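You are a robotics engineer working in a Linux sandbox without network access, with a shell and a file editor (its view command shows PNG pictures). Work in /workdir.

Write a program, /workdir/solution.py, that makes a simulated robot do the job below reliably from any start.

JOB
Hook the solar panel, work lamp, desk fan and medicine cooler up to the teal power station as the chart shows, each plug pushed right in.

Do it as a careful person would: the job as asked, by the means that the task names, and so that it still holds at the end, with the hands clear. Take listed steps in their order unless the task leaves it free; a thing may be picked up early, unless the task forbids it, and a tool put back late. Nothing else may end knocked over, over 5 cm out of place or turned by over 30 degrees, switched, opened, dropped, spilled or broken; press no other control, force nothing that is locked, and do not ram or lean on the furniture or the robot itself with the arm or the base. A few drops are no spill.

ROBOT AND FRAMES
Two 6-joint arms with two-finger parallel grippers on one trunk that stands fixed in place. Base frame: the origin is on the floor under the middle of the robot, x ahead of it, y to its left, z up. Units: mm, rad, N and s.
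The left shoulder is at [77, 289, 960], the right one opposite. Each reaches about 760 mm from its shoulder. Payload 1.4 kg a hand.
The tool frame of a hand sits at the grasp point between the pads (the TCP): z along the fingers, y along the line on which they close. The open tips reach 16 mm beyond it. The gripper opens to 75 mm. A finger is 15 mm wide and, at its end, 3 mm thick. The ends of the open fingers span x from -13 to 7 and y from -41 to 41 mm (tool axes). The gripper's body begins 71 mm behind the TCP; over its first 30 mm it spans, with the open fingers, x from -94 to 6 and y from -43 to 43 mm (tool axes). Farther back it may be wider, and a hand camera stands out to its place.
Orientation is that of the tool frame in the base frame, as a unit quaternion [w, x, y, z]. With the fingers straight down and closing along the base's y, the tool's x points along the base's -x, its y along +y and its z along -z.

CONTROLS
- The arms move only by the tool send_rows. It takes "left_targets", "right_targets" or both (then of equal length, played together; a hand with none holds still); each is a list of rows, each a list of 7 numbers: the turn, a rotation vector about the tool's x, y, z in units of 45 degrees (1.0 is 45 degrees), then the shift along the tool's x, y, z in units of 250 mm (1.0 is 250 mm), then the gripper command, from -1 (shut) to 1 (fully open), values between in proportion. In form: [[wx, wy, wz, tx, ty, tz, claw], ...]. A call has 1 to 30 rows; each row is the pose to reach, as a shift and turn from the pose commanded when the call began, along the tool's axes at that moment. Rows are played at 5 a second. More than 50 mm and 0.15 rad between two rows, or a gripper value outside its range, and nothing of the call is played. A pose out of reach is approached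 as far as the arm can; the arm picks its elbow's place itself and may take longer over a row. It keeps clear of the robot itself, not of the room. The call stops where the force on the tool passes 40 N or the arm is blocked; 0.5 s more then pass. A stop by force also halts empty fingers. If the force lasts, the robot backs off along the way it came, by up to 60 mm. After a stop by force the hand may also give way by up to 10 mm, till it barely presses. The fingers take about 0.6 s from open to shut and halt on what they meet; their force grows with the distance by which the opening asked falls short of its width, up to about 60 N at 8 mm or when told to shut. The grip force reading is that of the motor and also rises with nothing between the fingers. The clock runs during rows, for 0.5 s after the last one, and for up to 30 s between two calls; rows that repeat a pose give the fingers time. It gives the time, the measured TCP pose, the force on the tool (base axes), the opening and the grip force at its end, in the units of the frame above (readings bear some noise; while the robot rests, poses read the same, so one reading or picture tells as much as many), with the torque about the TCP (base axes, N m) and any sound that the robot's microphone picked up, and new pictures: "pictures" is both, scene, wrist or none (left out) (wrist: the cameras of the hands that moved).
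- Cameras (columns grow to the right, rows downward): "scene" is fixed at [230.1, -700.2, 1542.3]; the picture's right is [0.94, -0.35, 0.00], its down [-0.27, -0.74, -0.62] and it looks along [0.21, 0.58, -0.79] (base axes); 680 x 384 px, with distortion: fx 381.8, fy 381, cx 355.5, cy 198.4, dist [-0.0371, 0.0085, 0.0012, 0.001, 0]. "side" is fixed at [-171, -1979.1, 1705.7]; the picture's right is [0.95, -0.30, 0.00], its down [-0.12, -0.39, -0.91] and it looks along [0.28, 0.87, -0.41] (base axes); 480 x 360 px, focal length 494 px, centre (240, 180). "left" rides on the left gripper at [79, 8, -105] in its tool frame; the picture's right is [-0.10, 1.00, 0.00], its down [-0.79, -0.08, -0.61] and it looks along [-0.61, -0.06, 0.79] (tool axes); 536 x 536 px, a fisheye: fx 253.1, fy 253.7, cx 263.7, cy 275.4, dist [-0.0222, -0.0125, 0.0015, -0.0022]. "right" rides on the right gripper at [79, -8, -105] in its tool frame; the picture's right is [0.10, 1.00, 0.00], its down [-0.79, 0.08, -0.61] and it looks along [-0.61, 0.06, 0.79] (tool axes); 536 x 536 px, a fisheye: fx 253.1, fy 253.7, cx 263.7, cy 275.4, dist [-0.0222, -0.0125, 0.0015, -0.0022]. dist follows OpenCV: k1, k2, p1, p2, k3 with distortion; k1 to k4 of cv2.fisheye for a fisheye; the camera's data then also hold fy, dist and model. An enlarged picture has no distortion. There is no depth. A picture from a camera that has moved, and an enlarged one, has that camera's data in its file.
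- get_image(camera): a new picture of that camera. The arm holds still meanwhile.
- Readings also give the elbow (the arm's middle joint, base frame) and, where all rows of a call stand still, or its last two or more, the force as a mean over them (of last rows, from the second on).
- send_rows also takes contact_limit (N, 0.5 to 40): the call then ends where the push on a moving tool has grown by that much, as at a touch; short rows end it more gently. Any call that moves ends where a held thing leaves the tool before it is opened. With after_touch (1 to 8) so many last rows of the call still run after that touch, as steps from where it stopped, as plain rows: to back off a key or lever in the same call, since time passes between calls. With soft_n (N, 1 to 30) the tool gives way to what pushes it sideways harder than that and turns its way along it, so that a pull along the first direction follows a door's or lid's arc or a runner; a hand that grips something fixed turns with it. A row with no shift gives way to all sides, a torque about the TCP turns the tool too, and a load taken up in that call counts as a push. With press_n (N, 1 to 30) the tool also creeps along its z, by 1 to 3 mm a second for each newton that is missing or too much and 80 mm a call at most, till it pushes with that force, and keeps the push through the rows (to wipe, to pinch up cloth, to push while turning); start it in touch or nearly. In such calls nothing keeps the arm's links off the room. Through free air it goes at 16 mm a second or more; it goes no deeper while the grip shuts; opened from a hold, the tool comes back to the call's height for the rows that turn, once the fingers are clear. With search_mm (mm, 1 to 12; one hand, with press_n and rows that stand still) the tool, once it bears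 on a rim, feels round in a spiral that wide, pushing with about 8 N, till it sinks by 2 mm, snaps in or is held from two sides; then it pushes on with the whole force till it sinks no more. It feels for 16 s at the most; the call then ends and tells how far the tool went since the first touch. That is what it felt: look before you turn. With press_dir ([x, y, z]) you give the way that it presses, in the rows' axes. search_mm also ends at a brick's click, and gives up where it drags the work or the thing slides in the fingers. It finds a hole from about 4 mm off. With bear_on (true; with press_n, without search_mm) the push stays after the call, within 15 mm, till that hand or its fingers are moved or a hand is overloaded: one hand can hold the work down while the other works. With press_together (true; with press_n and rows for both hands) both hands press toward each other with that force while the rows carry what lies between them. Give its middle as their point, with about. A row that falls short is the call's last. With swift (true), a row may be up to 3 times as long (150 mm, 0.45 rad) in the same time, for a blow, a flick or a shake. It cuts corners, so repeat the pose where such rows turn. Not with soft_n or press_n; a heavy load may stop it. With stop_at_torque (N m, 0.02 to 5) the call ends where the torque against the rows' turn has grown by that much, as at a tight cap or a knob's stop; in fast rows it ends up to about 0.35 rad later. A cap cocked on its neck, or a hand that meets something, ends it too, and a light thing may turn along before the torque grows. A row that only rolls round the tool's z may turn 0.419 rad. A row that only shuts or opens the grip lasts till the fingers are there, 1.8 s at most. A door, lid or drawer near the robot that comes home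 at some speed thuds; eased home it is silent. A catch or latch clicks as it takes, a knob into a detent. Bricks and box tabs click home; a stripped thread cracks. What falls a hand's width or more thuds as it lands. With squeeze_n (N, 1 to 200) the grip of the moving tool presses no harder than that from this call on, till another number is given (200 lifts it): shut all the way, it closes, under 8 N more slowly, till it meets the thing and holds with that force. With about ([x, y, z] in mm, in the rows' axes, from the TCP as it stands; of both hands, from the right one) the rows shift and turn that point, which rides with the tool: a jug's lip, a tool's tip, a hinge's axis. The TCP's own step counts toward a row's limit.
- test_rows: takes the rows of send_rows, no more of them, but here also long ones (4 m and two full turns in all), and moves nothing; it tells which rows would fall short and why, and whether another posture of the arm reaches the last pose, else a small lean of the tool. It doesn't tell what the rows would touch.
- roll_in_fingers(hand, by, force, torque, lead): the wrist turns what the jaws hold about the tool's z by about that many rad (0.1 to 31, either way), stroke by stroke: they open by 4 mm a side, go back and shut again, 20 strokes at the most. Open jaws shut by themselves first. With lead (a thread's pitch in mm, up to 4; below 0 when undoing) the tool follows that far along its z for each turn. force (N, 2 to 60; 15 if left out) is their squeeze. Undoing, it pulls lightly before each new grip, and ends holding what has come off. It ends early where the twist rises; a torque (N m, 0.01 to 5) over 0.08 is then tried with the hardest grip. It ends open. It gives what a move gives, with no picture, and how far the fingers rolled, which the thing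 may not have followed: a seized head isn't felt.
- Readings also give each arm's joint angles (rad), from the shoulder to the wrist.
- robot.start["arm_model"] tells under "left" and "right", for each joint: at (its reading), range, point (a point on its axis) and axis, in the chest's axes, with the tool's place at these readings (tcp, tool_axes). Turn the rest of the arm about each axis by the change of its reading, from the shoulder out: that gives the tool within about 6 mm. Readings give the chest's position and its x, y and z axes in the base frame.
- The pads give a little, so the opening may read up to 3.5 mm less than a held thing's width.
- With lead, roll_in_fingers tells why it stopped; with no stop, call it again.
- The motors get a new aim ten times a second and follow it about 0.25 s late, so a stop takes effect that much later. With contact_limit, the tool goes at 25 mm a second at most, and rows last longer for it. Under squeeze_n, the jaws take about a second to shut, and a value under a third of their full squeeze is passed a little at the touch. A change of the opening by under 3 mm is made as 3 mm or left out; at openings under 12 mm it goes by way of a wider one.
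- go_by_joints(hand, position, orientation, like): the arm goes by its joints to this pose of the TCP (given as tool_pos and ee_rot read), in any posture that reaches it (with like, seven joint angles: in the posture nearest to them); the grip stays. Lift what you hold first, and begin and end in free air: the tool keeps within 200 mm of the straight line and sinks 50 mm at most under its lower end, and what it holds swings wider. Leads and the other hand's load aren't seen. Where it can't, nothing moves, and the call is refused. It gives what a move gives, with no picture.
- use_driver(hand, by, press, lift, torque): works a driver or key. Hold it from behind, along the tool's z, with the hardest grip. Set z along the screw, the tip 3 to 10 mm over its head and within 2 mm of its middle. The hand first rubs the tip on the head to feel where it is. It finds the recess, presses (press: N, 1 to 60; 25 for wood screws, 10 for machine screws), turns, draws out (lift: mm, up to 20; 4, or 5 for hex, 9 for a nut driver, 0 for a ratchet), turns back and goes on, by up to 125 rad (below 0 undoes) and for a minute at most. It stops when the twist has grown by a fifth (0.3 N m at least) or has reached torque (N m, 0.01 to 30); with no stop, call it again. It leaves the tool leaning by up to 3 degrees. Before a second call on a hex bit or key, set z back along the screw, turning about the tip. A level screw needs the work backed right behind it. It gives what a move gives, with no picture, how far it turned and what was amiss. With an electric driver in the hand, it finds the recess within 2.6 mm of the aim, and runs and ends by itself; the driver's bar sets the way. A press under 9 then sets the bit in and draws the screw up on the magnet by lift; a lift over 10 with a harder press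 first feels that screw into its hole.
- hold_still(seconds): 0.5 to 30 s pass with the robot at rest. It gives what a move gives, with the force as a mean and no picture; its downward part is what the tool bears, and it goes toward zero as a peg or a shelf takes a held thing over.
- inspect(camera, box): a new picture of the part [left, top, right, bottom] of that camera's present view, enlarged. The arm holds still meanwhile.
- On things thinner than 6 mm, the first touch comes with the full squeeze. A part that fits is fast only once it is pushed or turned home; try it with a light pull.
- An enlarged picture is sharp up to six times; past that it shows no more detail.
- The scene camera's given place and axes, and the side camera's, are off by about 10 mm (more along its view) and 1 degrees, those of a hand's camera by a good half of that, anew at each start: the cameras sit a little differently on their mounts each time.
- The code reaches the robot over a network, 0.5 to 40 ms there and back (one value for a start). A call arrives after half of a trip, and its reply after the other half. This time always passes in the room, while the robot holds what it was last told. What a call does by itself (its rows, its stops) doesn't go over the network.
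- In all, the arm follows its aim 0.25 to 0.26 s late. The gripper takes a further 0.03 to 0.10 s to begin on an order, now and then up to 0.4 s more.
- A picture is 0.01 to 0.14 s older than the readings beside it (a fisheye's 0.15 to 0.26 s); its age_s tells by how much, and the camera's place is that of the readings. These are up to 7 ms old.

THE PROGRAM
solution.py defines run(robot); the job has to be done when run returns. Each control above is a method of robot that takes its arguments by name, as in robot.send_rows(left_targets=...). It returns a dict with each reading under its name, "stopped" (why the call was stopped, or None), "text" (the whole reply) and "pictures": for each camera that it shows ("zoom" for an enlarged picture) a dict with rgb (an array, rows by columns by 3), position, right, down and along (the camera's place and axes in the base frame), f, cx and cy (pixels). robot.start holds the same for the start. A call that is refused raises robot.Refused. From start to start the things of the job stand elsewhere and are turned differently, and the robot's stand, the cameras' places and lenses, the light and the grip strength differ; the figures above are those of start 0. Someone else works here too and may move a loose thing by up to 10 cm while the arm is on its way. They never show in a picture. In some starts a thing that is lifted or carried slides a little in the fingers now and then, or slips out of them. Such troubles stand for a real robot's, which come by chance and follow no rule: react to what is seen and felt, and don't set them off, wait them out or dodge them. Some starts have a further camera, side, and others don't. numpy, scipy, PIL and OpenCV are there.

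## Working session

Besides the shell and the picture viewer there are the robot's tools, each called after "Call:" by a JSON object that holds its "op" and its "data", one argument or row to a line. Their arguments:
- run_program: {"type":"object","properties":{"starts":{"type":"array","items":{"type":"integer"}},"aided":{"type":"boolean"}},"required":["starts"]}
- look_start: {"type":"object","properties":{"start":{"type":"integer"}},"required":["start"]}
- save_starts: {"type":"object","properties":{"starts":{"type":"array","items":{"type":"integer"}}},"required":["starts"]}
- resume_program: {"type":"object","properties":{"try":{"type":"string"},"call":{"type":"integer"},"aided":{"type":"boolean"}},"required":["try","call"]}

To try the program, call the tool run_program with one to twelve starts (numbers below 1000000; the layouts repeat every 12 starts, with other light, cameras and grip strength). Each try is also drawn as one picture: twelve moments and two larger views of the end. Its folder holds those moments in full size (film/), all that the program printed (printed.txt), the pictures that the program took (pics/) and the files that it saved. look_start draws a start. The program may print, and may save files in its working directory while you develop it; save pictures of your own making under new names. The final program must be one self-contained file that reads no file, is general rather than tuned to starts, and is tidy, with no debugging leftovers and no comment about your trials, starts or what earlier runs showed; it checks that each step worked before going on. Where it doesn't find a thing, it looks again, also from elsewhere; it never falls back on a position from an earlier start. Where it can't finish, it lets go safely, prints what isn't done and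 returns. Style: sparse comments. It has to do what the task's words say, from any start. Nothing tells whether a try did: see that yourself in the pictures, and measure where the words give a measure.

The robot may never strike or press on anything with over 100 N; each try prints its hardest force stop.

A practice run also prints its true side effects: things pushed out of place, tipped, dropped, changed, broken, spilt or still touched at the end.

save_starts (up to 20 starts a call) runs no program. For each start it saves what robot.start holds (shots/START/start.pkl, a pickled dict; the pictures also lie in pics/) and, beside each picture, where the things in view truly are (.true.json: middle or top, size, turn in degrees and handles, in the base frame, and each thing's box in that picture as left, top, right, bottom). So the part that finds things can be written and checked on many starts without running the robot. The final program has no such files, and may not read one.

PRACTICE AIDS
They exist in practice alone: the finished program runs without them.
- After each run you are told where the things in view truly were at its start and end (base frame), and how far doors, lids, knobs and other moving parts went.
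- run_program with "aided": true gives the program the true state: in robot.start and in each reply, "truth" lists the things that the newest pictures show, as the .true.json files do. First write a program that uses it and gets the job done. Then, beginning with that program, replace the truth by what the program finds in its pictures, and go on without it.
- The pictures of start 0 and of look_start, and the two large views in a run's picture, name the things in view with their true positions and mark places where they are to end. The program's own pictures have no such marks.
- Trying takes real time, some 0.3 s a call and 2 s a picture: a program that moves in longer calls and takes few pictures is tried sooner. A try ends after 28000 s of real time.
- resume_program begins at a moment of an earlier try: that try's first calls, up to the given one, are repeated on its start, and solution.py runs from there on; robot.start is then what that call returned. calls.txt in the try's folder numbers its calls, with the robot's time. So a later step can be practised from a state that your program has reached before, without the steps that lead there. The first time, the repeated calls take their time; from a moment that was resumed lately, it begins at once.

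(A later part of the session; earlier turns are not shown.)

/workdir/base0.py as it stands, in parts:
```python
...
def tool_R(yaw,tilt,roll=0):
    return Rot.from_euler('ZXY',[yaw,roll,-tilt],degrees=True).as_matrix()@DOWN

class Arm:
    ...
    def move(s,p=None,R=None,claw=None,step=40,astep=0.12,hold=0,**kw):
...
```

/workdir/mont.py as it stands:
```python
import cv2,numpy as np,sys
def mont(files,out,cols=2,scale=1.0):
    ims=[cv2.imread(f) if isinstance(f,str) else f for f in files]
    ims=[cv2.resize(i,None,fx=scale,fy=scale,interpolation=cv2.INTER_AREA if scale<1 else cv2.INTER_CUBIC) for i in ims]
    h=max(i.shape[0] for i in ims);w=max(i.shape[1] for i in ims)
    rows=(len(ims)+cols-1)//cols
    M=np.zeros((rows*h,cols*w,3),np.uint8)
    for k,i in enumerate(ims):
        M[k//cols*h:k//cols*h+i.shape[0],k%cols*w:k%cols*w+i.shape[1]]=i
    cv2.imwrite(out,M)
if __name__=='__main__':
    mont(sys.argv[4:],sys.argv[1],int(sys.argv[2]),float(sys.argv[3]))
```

View /workdir/v/a.png

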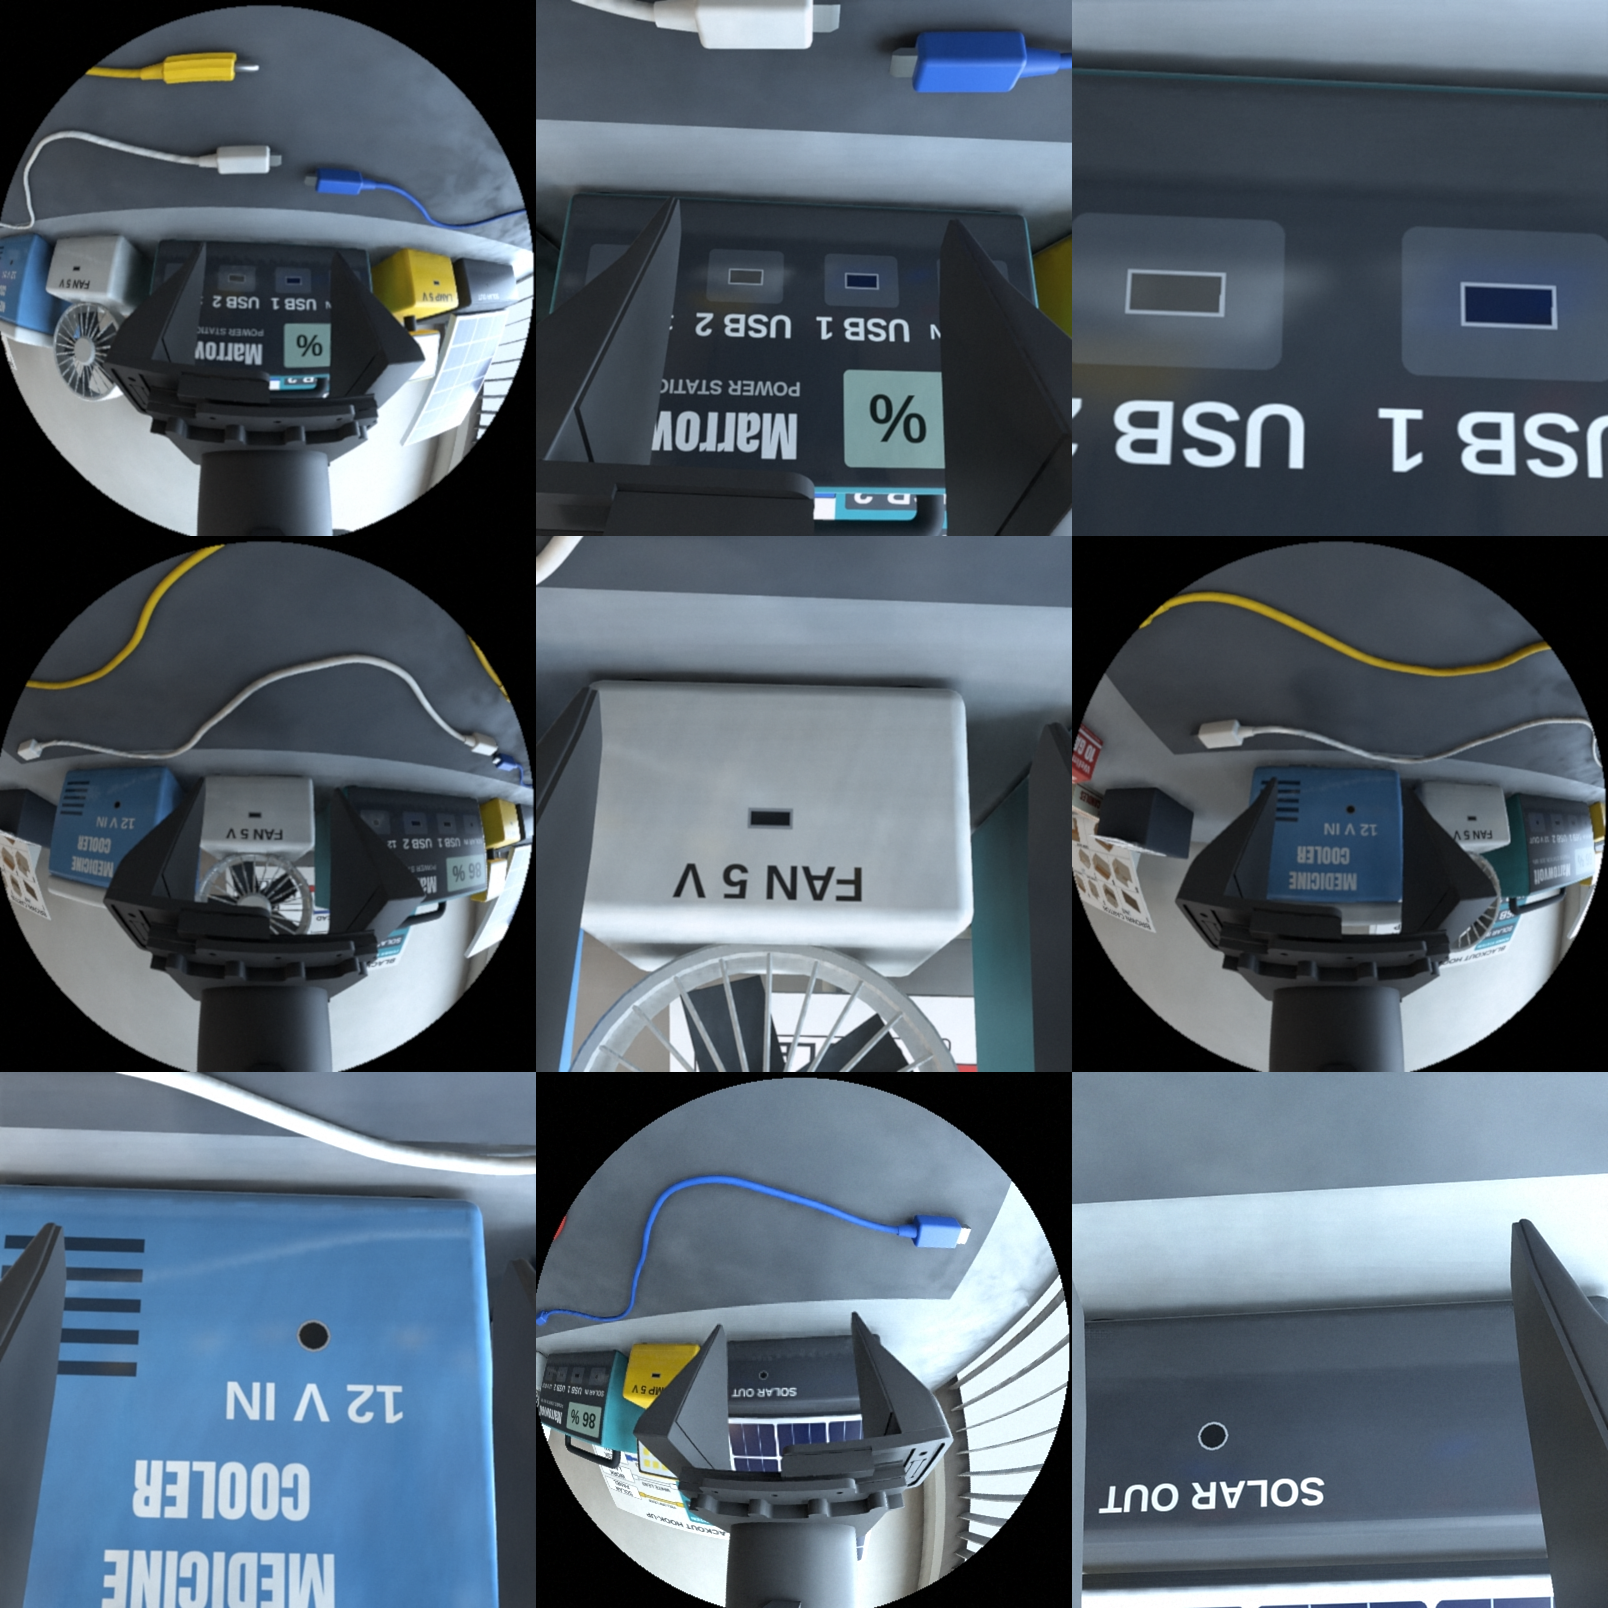

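View /workdir/v/b.png

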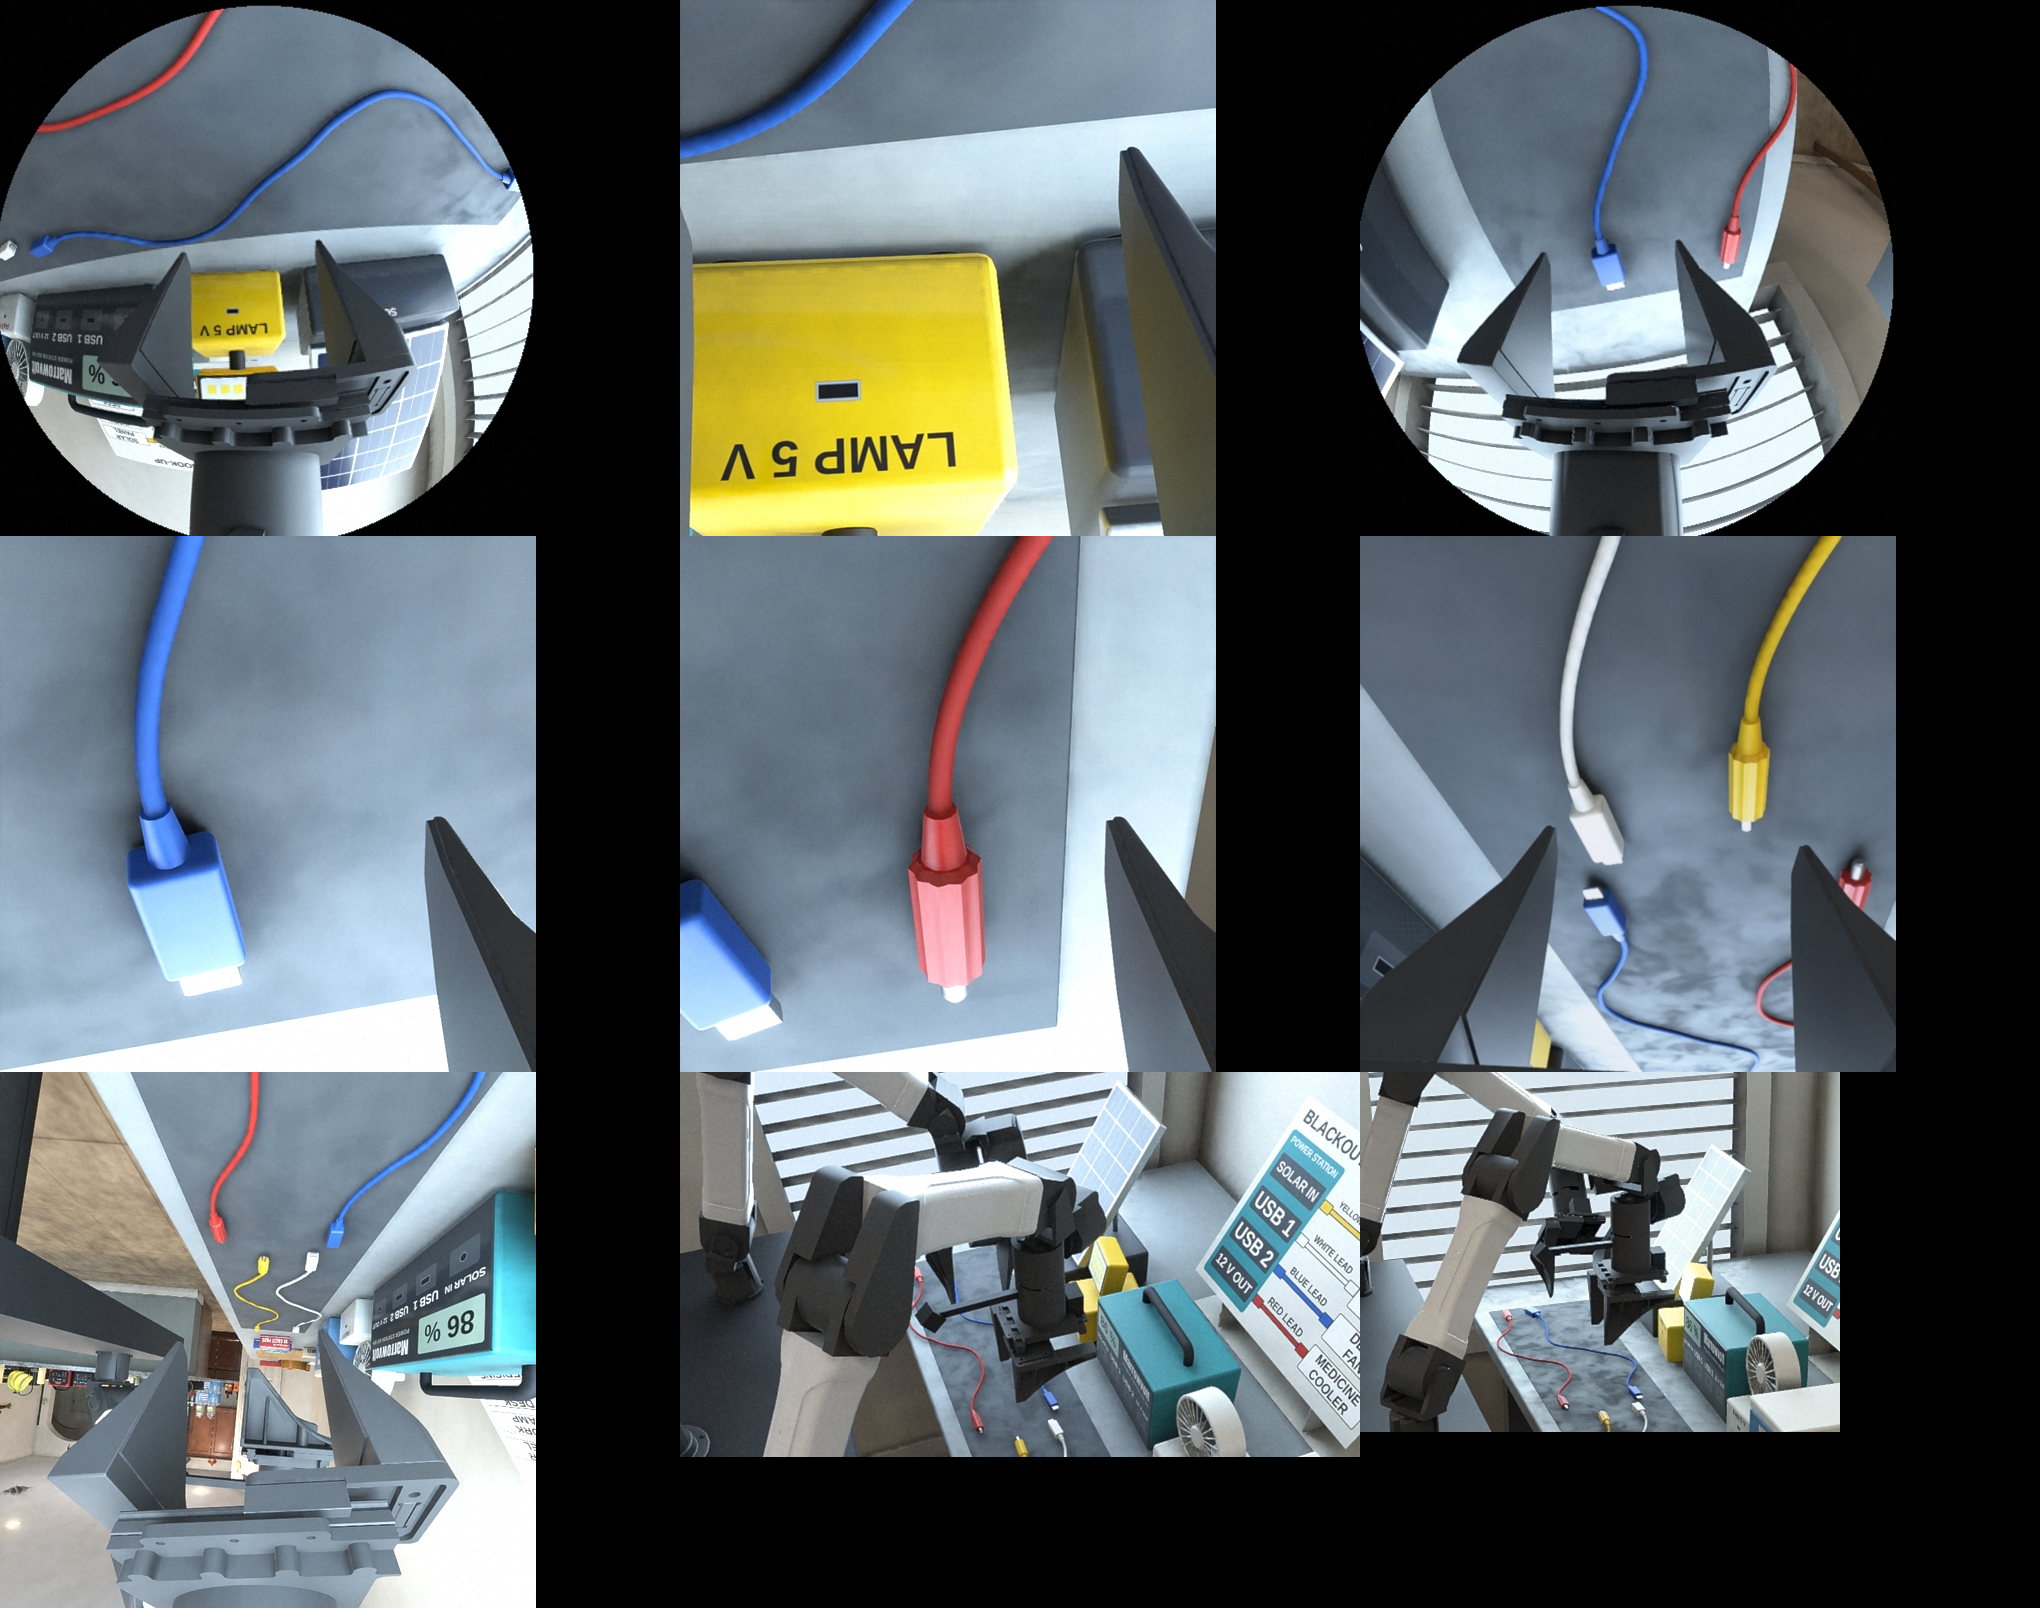

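```bash
cd /workdir
cat > kin.py <<'E'
import numpy as np
from scipy.spatial.transform import Rotation as Rot
def rot(v):
    v=np.asarray(v,float);t=np.sqrt(v@v)
    if t<1e-12: return np.eye(3)
    x,y,z=v/t;K=np.array([[0,-z,y],[z,0,-x],[-y,x,0]])
    return np.eye(3)+np.sin(t)*K+(1-np.cos(t))*K@K
def rotvec(R): return Rot.from_matrix(R).as_rotvec()
USED=[0,1,3,4,5,6]
class Kin:
    def __init__(s,start,side):
        m=start['arm_model'][side];C=np.array(start['chest axes']).T;c=np.array(start['chest position'])
        C=np.eye(3);c=np.array([0,0,round(c[2])])
        s.q0=np.array(m['at'])[USED];s.lim=np.array(m['range'])[USED]
        s.pt=np.array(m['point'])[USED]+c;s.ax=np.array(m['axis'])[USED];s.ax/=np.linalg.norm(s.ax,axis=1)[:,None]
        s.p0=np.array(m['tcp'])+c;s.R0=Rot.from_matrix(np.array(m['tool_axes']).T).as_matrix()
    def fk(s,q,full=False):
        R=np.eye(3);t=np.zeros(3);P=[];A=[]
        for i in range(6):
            P.append(R@s.pt[i]+t);A.append(R@s.ax[i])
            Q=rot(s.ax[i]*(q[i]-s.q0[i]))
            t=t+R@(s.pt[i]-Q@s.pt[i]);R=R@Q
        if full: return R@s.p0+t,R@s.R0,np.array(P),np.array(A)
        return R@s.p0+t,R@s.R0
    def ik(s,p,R,q=None):
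        q=s.q0.copy() if q is None else np.array(q,float)
        for _ in range(60):
            a,B,P,A=s.fk(q,True)
            e=np.r_[p-a,200*rotvec(R@B.T)]
            if e@e<1e-6: break
            J=np.vstack([np.cross(A,a-P).T,200*A.T])
            d=np.linalg.solve(J.T@J+25*np.eye(6),J.T@e)
            q+=d*min(1,0.4/np.abs(d).max())
        return q,np.sqrt(e@e)
    def margin(s,q): return np.minimum(q-s.lim[:,0],s.lim[:,1]-q)
E
python3 - <<'E'
import pickle,numpy as np
from kin import *
from base0 import tool_R
d=pickle.load(open('shots/0/start.pkl','rb'))
K=Kin(d,'right')
np.set_printoptions(precision=2,suppress=True,linewidth=200)
print(K.fk(np.array([0.663, 0.703, 1.656, 0.286, 1.916, 0.569]))[0])
for tilt in (30,42):
  print('tilt',tilt,'right arm yaw range for pick')
  for x in (280,360,460):
    out=[]
    for y in (-550,-400,-200,-50,100,250):
        ok=[]
        for sg in(1,-1):
            az=np.degrees(np.arctan2(y+300,x-60));q=None
            for k in range(0,180,5):
                q,e=K.ik(np.array([x,y,755]),tool_R(az+sg*k,tilt),q)
                if e>1 or K.margin(q).min()<0.08: break
                ok.append(az+sg*k)
        out.append((y,int(min(ok)),int(max(ok))) if ok else (y,None))
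    print(x,out)
  for x in (460,580):
    for y in (-480,-300,0,120,200,300):
        q,e=K.ik(np.array([x,y,790]),tool_R(0,tilt)); print('ins',x,y,q,round(e,1),K.margin(q).min().round(2))
E
cat base0.py kin.py > solution.py; cat >> solution.py <<'E'
def run(robot):
    A={s:Arm(robot,s) for s in('left','right')}
    rng=np.random.default_rng(1);D=[]
    def keep(tag,side,r,z): D.append(dict(tag=tag,side=side,cmd=(A[side].p,A[side].R),rep={k:v for k,v in r.items() if k not in('pictures','text')},pic=list(z['pictures'].values())[0],truth=z.get('truth')))
    for side,sg in(('right',-1),('left',1)):
        o=A['left' if sg<0 else 'right'];a=A[side];K=Kin(robot.start,side)
        o.move([250,-sg*520,1000],tool_R(-sg*45,0))
        n=0;p=np.array([400,sg*150,900.]);yaw=0;tilt=20
        while n<45:
            p2=p+rng.normal(size=3)*[40,110,40];y2=yaw+rng.normal()*30;t2=rng.uniform(-5,42);ro=rng.normal()*6
            R=tool_R(y2,t2,ro);cam=p2+R@[79,0,-105]
            if not(330<p2[0]<430 and -120<sg*p2[1]<430 and 805<p2[2]<960 and abs(y2)<85 and cam[0]>230): continue
            q,e=K.ik(p2,R)
            if e>1 or K.margin(q).min()<0.1: continue
            p,yaw,tilt=p2,y2,t2;n+=1
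            r=a.move(p,R,hold=3,pictures='wrist');keep('cal',side,r,r)
        a.move([350,sg*300,950],tool_R(0,0))
    L,R=A['left'],A['right']
    R.move([350,-200,950],tool_R(0,0))
    L.move([380,150,900],tool_R(0,0),claw=-0.65)
    r=R.move([380,0,880],tool_R(90,53),hold=3,pictures='wrist');keep('hand','right',r,r)
    keep('handz','right',r,robot.inspect(camera='right',box=[160,200,370,410]))
    L.move([380,150,870],tool_R(0,0))
    r=R.move([380,-20,1000],tool_R(90,45),hold=3,pictures='wrist');keep('hand','right',r,r)
    keep('handz','right',r,robot.inspect(camera='right',box=[160,140,370,350]))
    pickle.dump((robot.start,D),open('data.pkl','wb'))
E
```

```text
[464.75 -26.96 802.62]
tilt 30 right arm yaw range for pick
280 [(-550, -148, 51), (-400, -124, 75), (-200, -75, 124), (-50, -51, 148), (100, -43, 166), (250, 23, 113)]
360 [(-550, -139, 60), (-400, -118, 81), (-200, -81, 118), (-50, -60, 139), (100, -51, 158), (250, None)]
460 [(-550, -137, 72), (-400, -114, 85), (-200, -85, 114), (-50, -72, 137), (100, -20, 110), (250, None)]
ins 460 -480 [-0.47  0.59  1.89  0.18  1.34 -0.41] 0.0 1.16
ins 460 -300 [-0.    0.46  2.12  0.03  1.57 -0.  ] 0.0 0.93
ins 460 0 [0.7  0.81 1.48 0.43 1.9  0.63] 0.0 1.11
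ins 460 120 [0.87 1.27 0.59 0.92 1.96 0.8 ] 0.0 0.56
ins 460 200 [0.95 1.44 0.28 1.06 1.99 0.87] 55.0 0.25
ins 460 300 [1.04 1.52 0.14 1.13 2.01 0.95] 134.9 0.11
ins 580 -480 [-0.36  0.96  1.21  0.47  1.39 -0.32] 0.0 1.06
ins 580 -300 [-0.    0.83  1.47  0.32  1.57 -0.  ] 0.0 1.22
ins 580 0 [0.56 1.34 0.46 0.89 1.84 0.5 ] 0.0 0.43
ins 580 120 [0.72 1.5  0.17 1.03 1.91 0.65] 69.7 0.14
ins 580 200 [0.81 1.53 0.12 1.07 1.94 0.73] 123.1 0.08
ins 580 300 [0.9  1.56 0.08 1.1  1.96 0.82] 196.6 0.04
tilt 42 right arm yaw range for pick
280 [(-550, -138, 41), (-400, None), (-200, None), (-50, -41, 138), (100, -33, 156), (250, 8, 128)]
360 [(-550, -134, 55), (-400, -108, 71), (-200, -71, 108), (-50, -55, 134), (100, -41, 148), (250, 16, 106)]
460 [(-550, -127, 62), (-400, -109, 80), (-200, -80, 109), (-50, -62, 127), (100, -25, 115), (250, None)]
ins 460 -480 [-0.51  0.53  2.12 -0.17  1.24 -0.39] 0.0 0.94
ins 460 -300 [-0.    0.41  2.35 -0.35  1.57 -0.  ] 0.0 0.7
ins 460 0 [0.75 0.73 1.72 0.11 2.04 0.61] 0.0 1.06
ins 460 120 [0.92 1.08 1.04 0.52 2.13 0.77] 0.0 0.98
ins 460 200 [1.   1.38 0.44 0.85 2.17 0.85] 28.2 0.4
ins 460 300 [1.08 1.52 0.2  0.92 2.19 0.9 ] 103.9 0.17
ins 580 -480 [-0.39  0.84  1.54  0.07  1.32 -0.29] 0.0 1.22
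ins 580 -300 [-0.    0.73  1.76 -0.08  1.57 -0.  ] 0.0 1.29
ins 580 0 [0.6  1.07 1.08 0.35 1.96 0.47] 0.0 0.99
ins 580 120 [0.76 1.44 0.35 0.77 2.05 0.61] 36.5 0.31
ins 580 200 [0.85 1.54 0.16 0.86 2.09 0.68] 90.9 0.12
ins 580 300 [0.93 1.58 0.09 0.92 2.13 0.77] 166.9 0.05
```

Call:
{"op": "run_program", "data": {
  "starts": [0,1,2],
  "aided": true
}}

```text
start 0: the program ran to its end; ended at 220 s after 101 calls; force stops 0; side effects: none; picture: runs/003_start0/film.png
truly, at the start (base frame, mm): yellow lead middle [366.0, -251.0, 744.0]; yellow round plug middle [376.0, -63.0, 748.0], turned -3.0 degrees; yellow round plug middle [356.0, -440.0, 748.0], turned 177.0 degrees; white lead middle [448.0, -234.0, 744.0]; white slim plug middle [435.0, -47.0, 747.0], turned 4.0 degrees; white wide plug middle [460.0, -423.0, 747.0], turned -176.0 degrees; blue lead middle [433.0, 201.0, 744.0]; blue wide plug middle [418.0, 389.0, 747.0], turned 5.0 degrees; blue slim plug middle [448.0, 14.0, 747.0], turned -176.0 degrees; red lead middle [332.0, 199.0, 744.0]; red round plug middle [331.0, 388.0, 748.0], turned 0.0 degrees; red round plug middle [332.0, 10.0, 748.0], turned -180.0 degrees; work lamp middle [596.0, 151.0, 814.0], turned -98.0 degrees; teal power station middle [611.0, -28.0, 819.0], turned -91.0 degrees; solar panel middle [631.0, 302.0, 883.0], turned -90.0 degrees; desk fan middle [586.0, -214.0, 827.0], turned -89.0 degrees
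truly, at the end (base frame, mm): yellow lead middle [366.0, -251.0, 744.0]; yellow round plug middle [376.0, -63.0, 748.0], turned -3.0 degrees; yellow round plug middle [356.0, -440.0, 748.0], turned 177.0 degrees; white lead middle [448.0, -234.0, 744.0]; white slim plug middle [435.0, -47.0, 747.0], turned 4.0 degrees; white wide plug middle [460.0, -423.0, 747.0], turned -176.0 degrees; blue lead middle [433.0, 201.0, 744.0]; blue wide plug middle [418.0, 389.0, 747.0], turned 5.0 degrees; blue slim plug middle [448.0, 14.0, 747.0], turned -176.0 degrees; red lead middle [332.0, 199.0, 744.0]; red round plug middle [331.0, 388.0, 748.0], turned 0.0 degrees; red round plug middle [332.0, 10.0, 748.0], turned -180.0 degrees; work lamp middle [596.0, 151.0, 814.0], turned -98.0 degrees; solar panel middle [631.0, 302.0, 883.0], turned -90.0 degrees; teal power station middle [611.0, -28.0, 819.0], turned -91.0 degrees; desk fan middle [586.0, -214.0, 827.0], turned -89.0 degrees
6 -5.7] [-0.12  0.62  0.34] F [0.7, -1.0, -0.2] None t 168.5
left cmd [367.1 339.9 897.1] err [-1.9 -0.2 -0.7] [-0.01 -0.77 -0.18] F [-2.4, -0.3, -0.7] None t 170.0
left cmd [366.7 380.  828.1] err [-0.1 -1.8  0.7] [-0.3  -0.4   0.16] F [-1.6, -1.5, -0.3] None t 172.8
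left cmd [339.2 329.4 852.2] err [-1.1  1.4 -2. ] [ 0.51  0.51 -0.35] F [1.6, 1.0, -0.5] None t 174.5
left cmd [358.7 380.9 845.3] err [-1.1  0.2  0.5] [-0.28 -0.67  0.06] F [-2.2, 0.5, -0.1] None t 177.0
left cmd [360.3 376.9 845.2] err [-2.5 -1.1 -3. ] [0.27 0.35 0.29] F [-0.3, -0.1, -0.7] None t 178.9
left cmd [389.6 323.3 852.6] err [-1.5  0.8 -2.2] [-0.62  0.51  0.5 ] F [1.2, 0.9, 0.8] None t 181.1
left cmd [419.3 108.8 884.9] err [-3.6  2.   0.1] [-0.05  0.19 -0.42] F [-2.2, 1.5, 0.2] None t 183.6
left cmd [419.2  71.2 908.9] err [-0.3  3.2  2.3] [ 0.05 -0.46  0.07] F [-2.5, 1.9, -0.4] None t 185.5
left cmd [420.1  33.8 925.9] err [-1.6 -0.2  2.2] [ 0.1  -0.74 -0.75] F [-2.6, 1.9, -1.2] None t 187.2
left cmd [418.7  86.3 946.9] err [-0.  -0.6 -2.6] [-0.19  0.93  0.83] F [1.6, -1.2, -0.3] None t 189.5
left cmd [399.9 247.6 868.7] err [-1.9 -0.1  1.2] [ 0.25 -0.57  0.12] F [-1.3, 0.5, -0.3] None t 192.5
left cmd [359.9 384.9 918.4] err [-0.5 -1.  -3.8] [-0.62  0.63  0.16] F [2.1, 0.4, 0.8] None t 194.4
left cmd [340.  411.5 912.9] err [ 0.2  1.3 -1.4] [ 0.06  0.77 -0.65] F [1.7, -0.1, 0.5] None t 196.3
left cmd [351.5 319.8 886.2] err [-0.   3.9 -1.7] [0.45 0.25 0.2 ] F [1.4, 0.6, 0.7] None t 198.4
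left cmd [380.5 296.6 917.3] err [-4.9  1.5 -6.1] [-0.35  0.73 -0.25] F [-0.5, 0.4, -1.3] None t 200.6
left cmd [349.9  86.2 868.2] err [0.1 2.3 0.6] [-0.08 -0.76  0.56] F [-1.2, 1.0, 0.0] None t 202.9
left cmd [348.9  96.9 861.4] err [-0.5 -0.2  1.3] [-0.22 -0.67 -0.54] F [-1.4, 1.1, -0.4] None t 204.8
left cmd [370.5 282.3 869.7] err [ 1.1 -1.1 -0.5] [-0.16  0.49 -0.35] F [1.5, -0.5, 0.3] None t 207.3
left cmd [350. 300. 950.] err [-2.1 -0.2 -0.9] [ 0.23 -0.46  0.23] F [-3.2, 0.0, -1.0] None t 209.3
right cmd [ 350. -200.  950.] err [-4.5 -1.3  0.9] [0.34 0.46 0.  ] F [-2.8, -0.8, -1.1] None t 211.6
left cmd [380. 150. 900.] err [-2.8  3.5  1.2] [-0.23 -0.34  0.11] F [-2.9, 1.9, 0.3] None t 213.1
right cmd [380.   0. 880.] err [-1.6 -5.8 -1.3] [-0.63  0.4  -0.8 ] F [-2.2, -0.4, 0.5] None t 217.2
left cmd [380. 150. 870.] err [2.1 0.5 5.6] [-0.46 -1.03  0.  ] F [-0.3, 0.4, 1.2] None t 217.9
right cmd [ 380.  -20. 1000.] err [-1.6 -0.4 -7.9] [-0.18  1.28  0.09] F [-0.5, 0.3, -0.8] None t 219.8

start 1: the program ran to its end; ended at 221 s after 101 calls; force stops 0; side effects: none; picture: runs/003_start1/film.png
truly, at the start (base frame, mm): yellow lead middle [350.0, -252.0, 744.0]; yellow round plug middle [351.0, -63.0, 748.0], turned 0.0 degrees; yellow round plug middle [349.0, -441.0, 748.0], turned 180.0 degrees; white lead middle [425.0, -243.0, 744.0]; white slim plug middle [428.0, -56.0, 747.0], turned -1.0 degrees; white wide plug middle [422.0, -432.0, 747.0], turned 179.0 degrees; blue lead middle [421.0, 198.0, 744.0]; blue wide plug middle [418.0, 387.0, 747.0], turned 1.0 degrees; blue slim plug middle [424.0, 11.0, 747.0], turned -179.0 degrees; red lead middle [353.0, 196.0, 744.0]; red round plug middle [355.0, 385.0, 748.0],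 turned -1.0 degrees; red round plug middle [350.0, 7.0, 748.0], turned 179.0 degrees; teal power station middle [579.0, -30.0, 819.0], turned -90.0 degrees; desk fan middle [592.0, -212.0, 827.0], turned -86.0 degrees; work lamp middle [613.0, 138.0, 814.0], turned -90.0 degrees; medicine cooler middle [598.0, -370.0, 804.0], turned -92.0 degrees
truly, at the end (base frame, mm): yellow lead middle [350.0, -252.0, 744.0]; yellow round plug middle [351.0, -63.0, 748.0], turned 0.0 degrees; yellow round plug middle [349.0, -441.0, 748.0], turned 180.0 degrees; white lead middle [425.0, -243.0, 744.0]; white slim plug middle [428.0, -56.0, 747.0], turned -1.0 degrees; white wide plug middle [422.0, -432.0, 747.0], turned 179.0 degrees; blue lead middle [421.0, 198.0, 744.0]; blue wide plug middle [418.0, 387.0, 747.0], turned 1.0 degrees; blue slim plug middle [424.0, 11.0, 747.0], turned -179.0 degrees; red lead middle [353.0, 196.0, 744.0]; red round plug middle [355.0, 385.0, 748.0], turned -1.0 degrees; red round plug middle [350.0, 7.0, 748.0], turned 179.0 degrees; work lamp middle [613.0, 138.0, 814.0], turned -90.0 degrees; teal power station middle [579.0, -30.0, 819.0], turned -90.0 degrees; solar panel middle [637.0, 301.0, 883.0], turned -93.0 degrees; desk fan middle [592.0, -212.0, 827.0], turned -86.0 degrees
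339.9 897.1] err [ -4.5 -12.3  -1.6] [ 0.25 -0.32 -1.81] F [-2.7, -0.8, -0.9] None t 170.9
left cmd [366.7 380.  828.1] err [ -3.3 -13.5  -1.9] [ 0.38 -0.14 -1.25] F [-1.8, -0.7, -0.1] None t 173.7
left cmd [339.2 329.4 852.2] err [ -3.4 -11.1  -4.5] [ 0.82  0.96 -1.94] F [1.5, 0.3, -0.7] None t 175.4
left cmd [358.7 380.9 845.3] err [ -3.2 -11.4  -1.3] [ 0.15 -0.46 -1.67] F [-2.0, 0.0, 1.6] None t 177.9
left cmd [360.3 376.9 845.2] err [ -3.9 -11.5  -2.7] [ 0.96  0.37 -1.36] F [-2.0, -0.2, -0.3] None t 179.9
left cmd [389.6 323.3 852.6] err [ -4.6 -12.6  -6.6] [ 0.03  1.23 -0.99] F [1.2, 0.8, 0.0] None t 182.0
left cmd [419.3 108.8 884.9] err [-12.2 -11.8  -7.1] [ 0.54  0.48 -1.88] F [-1.8, 2.1, 0.9] None t 184.6
left cmd [419.2  71.2 908.9] err [-10.4 -10.5  -3.2] [ 0.77 -0.15 -1.84] F [-1.8, 2.7, -0.6] None t 186.5
left cmd [420.1  33.8 925.9] err [-11.2 -12.2  -2.5] [ 0.93 -0.48 -2.04] F [-3.2, 1.7, -2.1] None t 188.2
left cmd [418.7  86.3 946.9] err [ -8.4 -13.5 -10. ] [ 0.45  1.41 -0.89] F [1.9, -1.2, -0.6] None t 190.6
left cmd [399.9 247.6 868.7] err [ -6.8 -12.   -1.3] [ 0.67 -0.29 -1.24] F [-2.2, 0.1, -1.2] None t 193.5
left cmd [359.9 384.9 918.4] err [ -2.7 -15.1  -6. ] [-0.02  0.98 -1.31] F [2.4, 0.6, 0.8] None t 195.4
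left cmd [340.  411.5 912.9] err [ -1.7 -11.6  -3.5] [ 1.18  1.38 -1.97] F [1.7, 0.4, 0.8] None t 197.4
left cmd [351.5 319.8 886.2] err [-4.6 -7.8 -3.9] [ 1.17  0.88 -1.25] F [1.8, 1.5, -0.4] None t 199.5
left cmd [380.5 296.6 917.3] err [ -6.3 -11.5  -6.9] [ 0.48  0.71 -1.95] F [-0.9, 0.6, -0.3] None t 201.6
left cmd [349.9  86.2 868.2] err [-10.2  -8.   -4. ] [ 0.45 -0.32 -1.24] F [-1.6, 2.1, -0.1] None t 204.0
left cmd [348.9  96.9 861.4] err [-10.5 -11.   -3.1] [ 0.42 -0.35 -2.15] F [-1.8, 0.6, -0.1] None t 205.9
left cmd [370.5 282.3 869.7] err [ -6.1 -13.5  -4.9] [ 0.45  1.   -1.49] F [2.4, -1.2, 0.5] None t 208.4
left cmd [350. 300. 950.] err [ -5.  -12.5  -2.8] [ 0.69  0.   -1.38] F [-2.0, -0.1, -1.1] None t 210.4
right cmd [ 350. -200.  950.] err [-3.7 -1.3  1.7] [ 0.46  0.23 -0.23] F [-3.1, -1.0, -1.7] None t 212.7
left cmd [380. 150. 900.] err [-10.9 -10.6  -2.5] [ 0.8   0.46 -1.38] F [-3.4, 1.7, -0.2] None t 214.2
right cmd [380.   0. 880.] err [-2.2 -4.5 -0.2] [-0.74  0.65 -1.12] F [-1.5, -0.6, -0.7] None t 218.3
left cmd [380. 150. 870.] err [ -6.1 -13.1   1.2] [ 0.34 -0.34 -1.49] F [0.9, -0.4, 1.2] None t 219.1
right cmd [ 380.  -20. 1000.] err [-0.2 -0.7 -6.4] [-0.28  1.15 -0.23] F [0.1, 0.0, -0.8] None t 221.0

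start 2: the program ran to its end; ended at 222 s after 101 calls; force stops 0; side effects: none; picture: runs/003_start2/film.png
truly, at the start (base frame, mm): yellow lead middle [346.0, -223.0, 744.0]; yellow round plug middle [337.0, -34.0, 748.0], turned 3.0 degrees; yellow round plug middle [355.0, -412.0, 748.0], turned -177.0 degrees; white lead middle [462.0, -173.0, 744.0]; white slim plug middle [457.0, 14.0, 747.0], turned 2.0 degrees; white wide plug middle [468.0, -362.0, 747.0], turned -178.0 degrees; blue lead middle [413.0, 206.0, 744.0]; blue wide plug middle [417.0, 395.0, 747.0], turned -1.0 degrees; blue slim plug middle [409.0, 18.0, 747.0], turned 179.0 degrees; red lead middle [393.0, 143.0, 746.0]; red round plug middle [450.0, 317.0, 748.0], turned -7.0 degrees; red round plug middle [402.0, -58.0, 748.0], turned 173.0 degrees; teal power station middle [601.0, -24.0, 819.0], turned -96.0 degrees; desk fan middle [570.0, -210.0, 827.0], turned -90.0 degrees; work lamp middle [621.0, 163.0, 814.0], turned -90.0 degrees; solar panel middle [639.0, 307.0, 883.0], turned -89.0 degrees
truly, at the end (base frame, mm): yellow lead middle [346.0, -223.0, 744.0]; yellow round plug middle [337.0, -34.0, 748.0], turned 3.0 degrees; yellow round plug middle [355.0, -412.0, 748.0], turned -177.0 degrees; white lead middle [462.0, -173.0, 744.0]; white slim plug middle [457.0, 14.0, 747.0], turned 2.0 degrees; white wide plug middle [468.0, -362.0, 747.0], turned -178.0 degrees; blue lead middle [413.0, 206.0, 744.0]; blue wide plug middle [417.0, 395.0, 747.0], turned -1.0 degrees; blue slim plug middle [409.0, 18.0, 747.0], turned 179.0 degrees; red lead middle [393.0, 143.0, 746.0]; red round plug middle [450.0, 317.0, 748.0], turned -7.0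 degrees; red round plug middle [402.0, -58.0, 748.0], turned 173.0 degrees; work lamp middle [621.0, 163.0, 814.0], turned -90.0 degrees; teal power station middle [601.0, -24.0, 819.0], turned -96.0 degrees; solar panel middle [639.0, 307.0, 883.0], turned -89.0 degrees; desk fan middle [570.0, -210.0, 827.0], turned -90.0 degrees
.1 339.9 897.1] err [ -4.6 -17.5  -0.9] [ 0.02 -0.16 -1.75] F [-1.9, 0.1, -0.6] None t 171.5
left cmd [366.7 380.  828.1] err [ -4.9 -19.6  -0.5] [-0.1   0.21 -1.05] F [-1.8, -0.8, -0.1] None t 174.2
left cmd [339.2 329.4 852.2] err [ -6.8 -16.1  -3.6] [ 0.54  1.13 -2.02] F [1.4, 0.8, -1.2] None t 175.9
left cmd [358.7 380.9 845.3] err [ -6.  -16.4  -1.3] [-0.17  0.02 -1.64] F [-1.4, 1.2, 0.0] None t 178.5
left cmd [360.3 376.9 845.2] err [ -6.4 -17.2  -2.6] [ 0.6   0.75 -1.33] F [-2.4, -1.1, 0.0] None t 180.4
left cmd [389.6 323.3 852.6] err [ -6.1 -17.6  -4.5] [-0.06  1.29 -1.  ] F [0.6, 1.3, 0.8] None t 182.6
left cmd [419.3 108.8 884.9] err [-13.  -18.   -1.3] [-0.16  0.42 -2.05] F [-1.4, 1.4, -0.3] None t 185.1
left cmd [419.2  71.2 908.9] err [-11.9 -16.2  -1.3] [ 0.18 -0.19 -1.79] F [-2.4, 1.8, -0.5] None t 187.0
left cmd [420.1  33.8 925.9] err [-13.8 -18.3  -1.6] [ 0.24 -0.33 -1.96] F [-2.4, 1.4, -1.3] None t 188.8
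left cmd [418.7  86.3 946.9] err [-11.9 -19.3  -6.3] [ 0.19  1.34 -1.22] F [1.7, -1.7, 0.8] None t 191.1
left cmd [399.9 247.6 868.7] err [ -7.8 -17.5  -1.7] [ 0.51 -0.1  -1.24] F [-3.5, 0.0, 0.2] None t 194.1
left cmd [359.9 384.9 918.4] err [ -1.9 -17.   -3.6] [-0.01  0.98 -1.42] F [1.9, -0.2, 0.6] None t 196.0
left cmd [340.  411.5 912.9] err [ -1.7 -15.7  -1.3] [ 0.47  1.05 -1.77] F [1.3, 0.7, 1.5] None t 197.9
left cmd [351.5 319.8 886.2] err [ -4.2 -15.2  -3.9] [ 0.65  0.85 -1.5 ] F [0.7, 0.8, -1.0] None t 200.1
left cmd [380.5 296.6 917.3] err [ -7.3 -16.2  -3.8] [ 0.09  0.5  -2.09] F [-1.2, 0.8, -0.8] None t 202.2
left cmd [349.9  86.2 868.2] err [-12.1 -15.5  -2.6] [ 0.27  0.16 -1.41] F [-1.9, 1.1, -0.9] None t 204.5
left cmd [348.9  96.9 861.4] err [-13.3 -16.6  -0.7] [ 0.06 -0.13 -2.13] F [-2.6, 1.3, 0.2] None t 206.5
left cmd [370.5 282.3 869.7] err [ -7.2 -17.5  -2. ] [-0.07  1.   -1.41] F [2.1, -1.2, 0.0] None t 209.0
left cmd [350. 300. 950.] err [ -6.6 -17.9  -2.1] [ 0.57  0.   -1.26] F [-1.9, -0.5, -2.2] None t 211.0
right cmd [ 350. -200.  950.] err [-1.9 -2.6  2.1] [0.46 0.57 0.11] F [-2.5, -1.2, -0.8] None t 213.3
left cmd [380. 150. 900.] err [-12.9 -13.6  -0.4] [ 0.34  0.8  -1.83] F [-3.6, 2.1, -1.4] None t 214.8
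right cmd [380.   0. 880.] err [-1.9 -3.7 -0.8] [-0.63  0.62 -0.87] F [-1.9, -1.1, 0.3] None t 218.9
left cmd [380. 150. 870.] err [ -6.9 -17.3   3.1] [-0.11 -0.11 -1.83] F [0.3, -0.6, 1.6] None t 219.7
right cmd [ 380.  -20. 1000.] err [-0.5 -0.4 -6.6] [ 0.33  1.19 -0.12] F [-0.2, 0.4, -1.9] None t 221.7
```

```bash
cd /workdir; ls runs runs/*3_start0 | head -30
```

```text
runs:
002_start0
003_start0
003_start1
003_start2

runs/003_start0:
calls.txt
data.pkl
film
film.png
pics
printed.txt
solution.py
```

```bash
cd /workdir; grep -n '^left' runs/003_start2/printed.txt | head -5; grep -v None runs/003_start*/printed.txt | head; grep '^left' runs/003_start2/printed.txt | sed 's/.*err//' | cut -c1-22 | tr '\n' ' '; P=runs/003_start0/pics; ls $P | tail -8;  python3 mont.py v/a.png 3 1 $(ls $P/*zoom.png) $(ls runs/003_start1/pics/*zoom.png | head -1)
```

```text
1:left cmd [ 250.  520. 1000.] err [  0.3 -15.6   1.3] [-0.01  0.62 -1.67] F [0.5, 1.2, 1.2] stopped in row 11 (left hand): the arm was blocked; the commanded pose is now the measured one t 3.0
49:left cmd [348.9 145.8 880.5] err [-13.2 -12.7   0.8] [ 0.32  0.41 -2.08] F [-2.5, 1.3, 0.6] None t 110.9
50:left cmd [357.7 149.9 887.1] err [-10.1 -16.6  -3.6] [ 0.03  1.07 -1.23] F [1.3, -0.6, -0.3] None t 113.8
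51:left cmd [378.8 -26.8 896.5] err [-13.  -14.8  -2.5] [-0.17  0.09 -0.64] F [-2.0, 1.7, -1.5] None t 116.0
52:left cmd [414.  111.1 880.1] err [-11.6 -20.   -7. ] [ 0.5   1.38 -1.31] F [1.4, -0.7, 0.5] None t 117.9
runs/003_start1/printed.txt:left cmd [ 250.  520. 1000.] err [  1.2 -10.4   0.6] [ 0.19  0.45 -1.42] F [-0.2, -0.6, 0.7] stopped in row 10 (left hand): the arm was blocked; the commanded pose is now the measured one t 2.9
runs/003_start2/printed.txt:left cmd [ 250.  520. 1000.] err [  0.3 -15.6   1.3] [-0.01  0.62 -1.67] F [0.5, 1.2, 1.2] stopped in row 11 (left hand): the arm was blocked; the commanded pose is now the measured one t 3.0
 [  0.3 -15.6   1.3] [  [-13.2 -12.7   0.8] [  [-10.1 -16.6  -3.6] [  [-13.  -14.8  -2.5] [  [-11.6 -20.   -7. ] [  [-13.8 -18.   -1.8] [  [ -2.3 -17.1  -1.9] [  [-15.1 -17.1  -1.2] [  [-14.1 -14.1   0.3] [  [-11.8 -20.4  -3.7] [  [ -8.9 -17.7  -3.1] [  [ -8.4 -16.   -2. ] [  [ -6.  -17.7   1.2] [  [ -6.8 -19.7  -0.9] [  [ -8.6 -15.4  -1.8] [  [-15.5 -14.    0.1] [  [-15.1 -13.6  -1.3] [  [-12.2 -18.7  -8. ] [  [-16.  -19.2   0.2] [  [-14.9 -12.4   2. ] [  [-14.6 -15.8  -3.1] [  [-14.2 -19.3  -7.4] [  [ -7.1 -16.7  -2.5] [  [ -1.3 -19.3  -1.8] [  [ -5.2 -17.3  -1.5] [  [ -5.1 -15.6  -2.5] [  [ -5.  -17.7  -2.2] [  [ -4.9 -17.7  -2.5] [  [ -4.6 -17.5  -0.9] [  [ -4.9 -19.6  -0.5] [  [ -6.8 -16.1  -3.6] [  [ -6.  -16.4  -1.3] [  [ -6.4 -17.2  -2.6] [  [ -6.1 -17.6  -4.5] [  [-13.  -18.   -1.3] [  [-11.9 -16.2  -1.3] [  [-13.8 -18.3  -1.6] [  [-11.9 -19.3  -6.3] [  [ -7.8 -17.5  -1.7] [  [ -1.9 -17.   -3.6] [  [ -1.7 -15.7  -1.3] [  [ -4.2 -15.2  -3.9] [  [ -7.3 -16.2  -3.8] [  [-12.1 -15.5  -2.6] [  [-13.3 -16.6  -0.7] [  [ -7.2 -17.5  -2. ] [  [ -6.6 -17.9  -2.1] [  [-12.9 -13.6  -0.4] [  [ -6.9 -17.3   3.1] [ 126_right.json
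126_right.png
127_zoom.json
127_zoom.png
129_right.json
129_right.png
130_zoom.json
130_zoom.png
```

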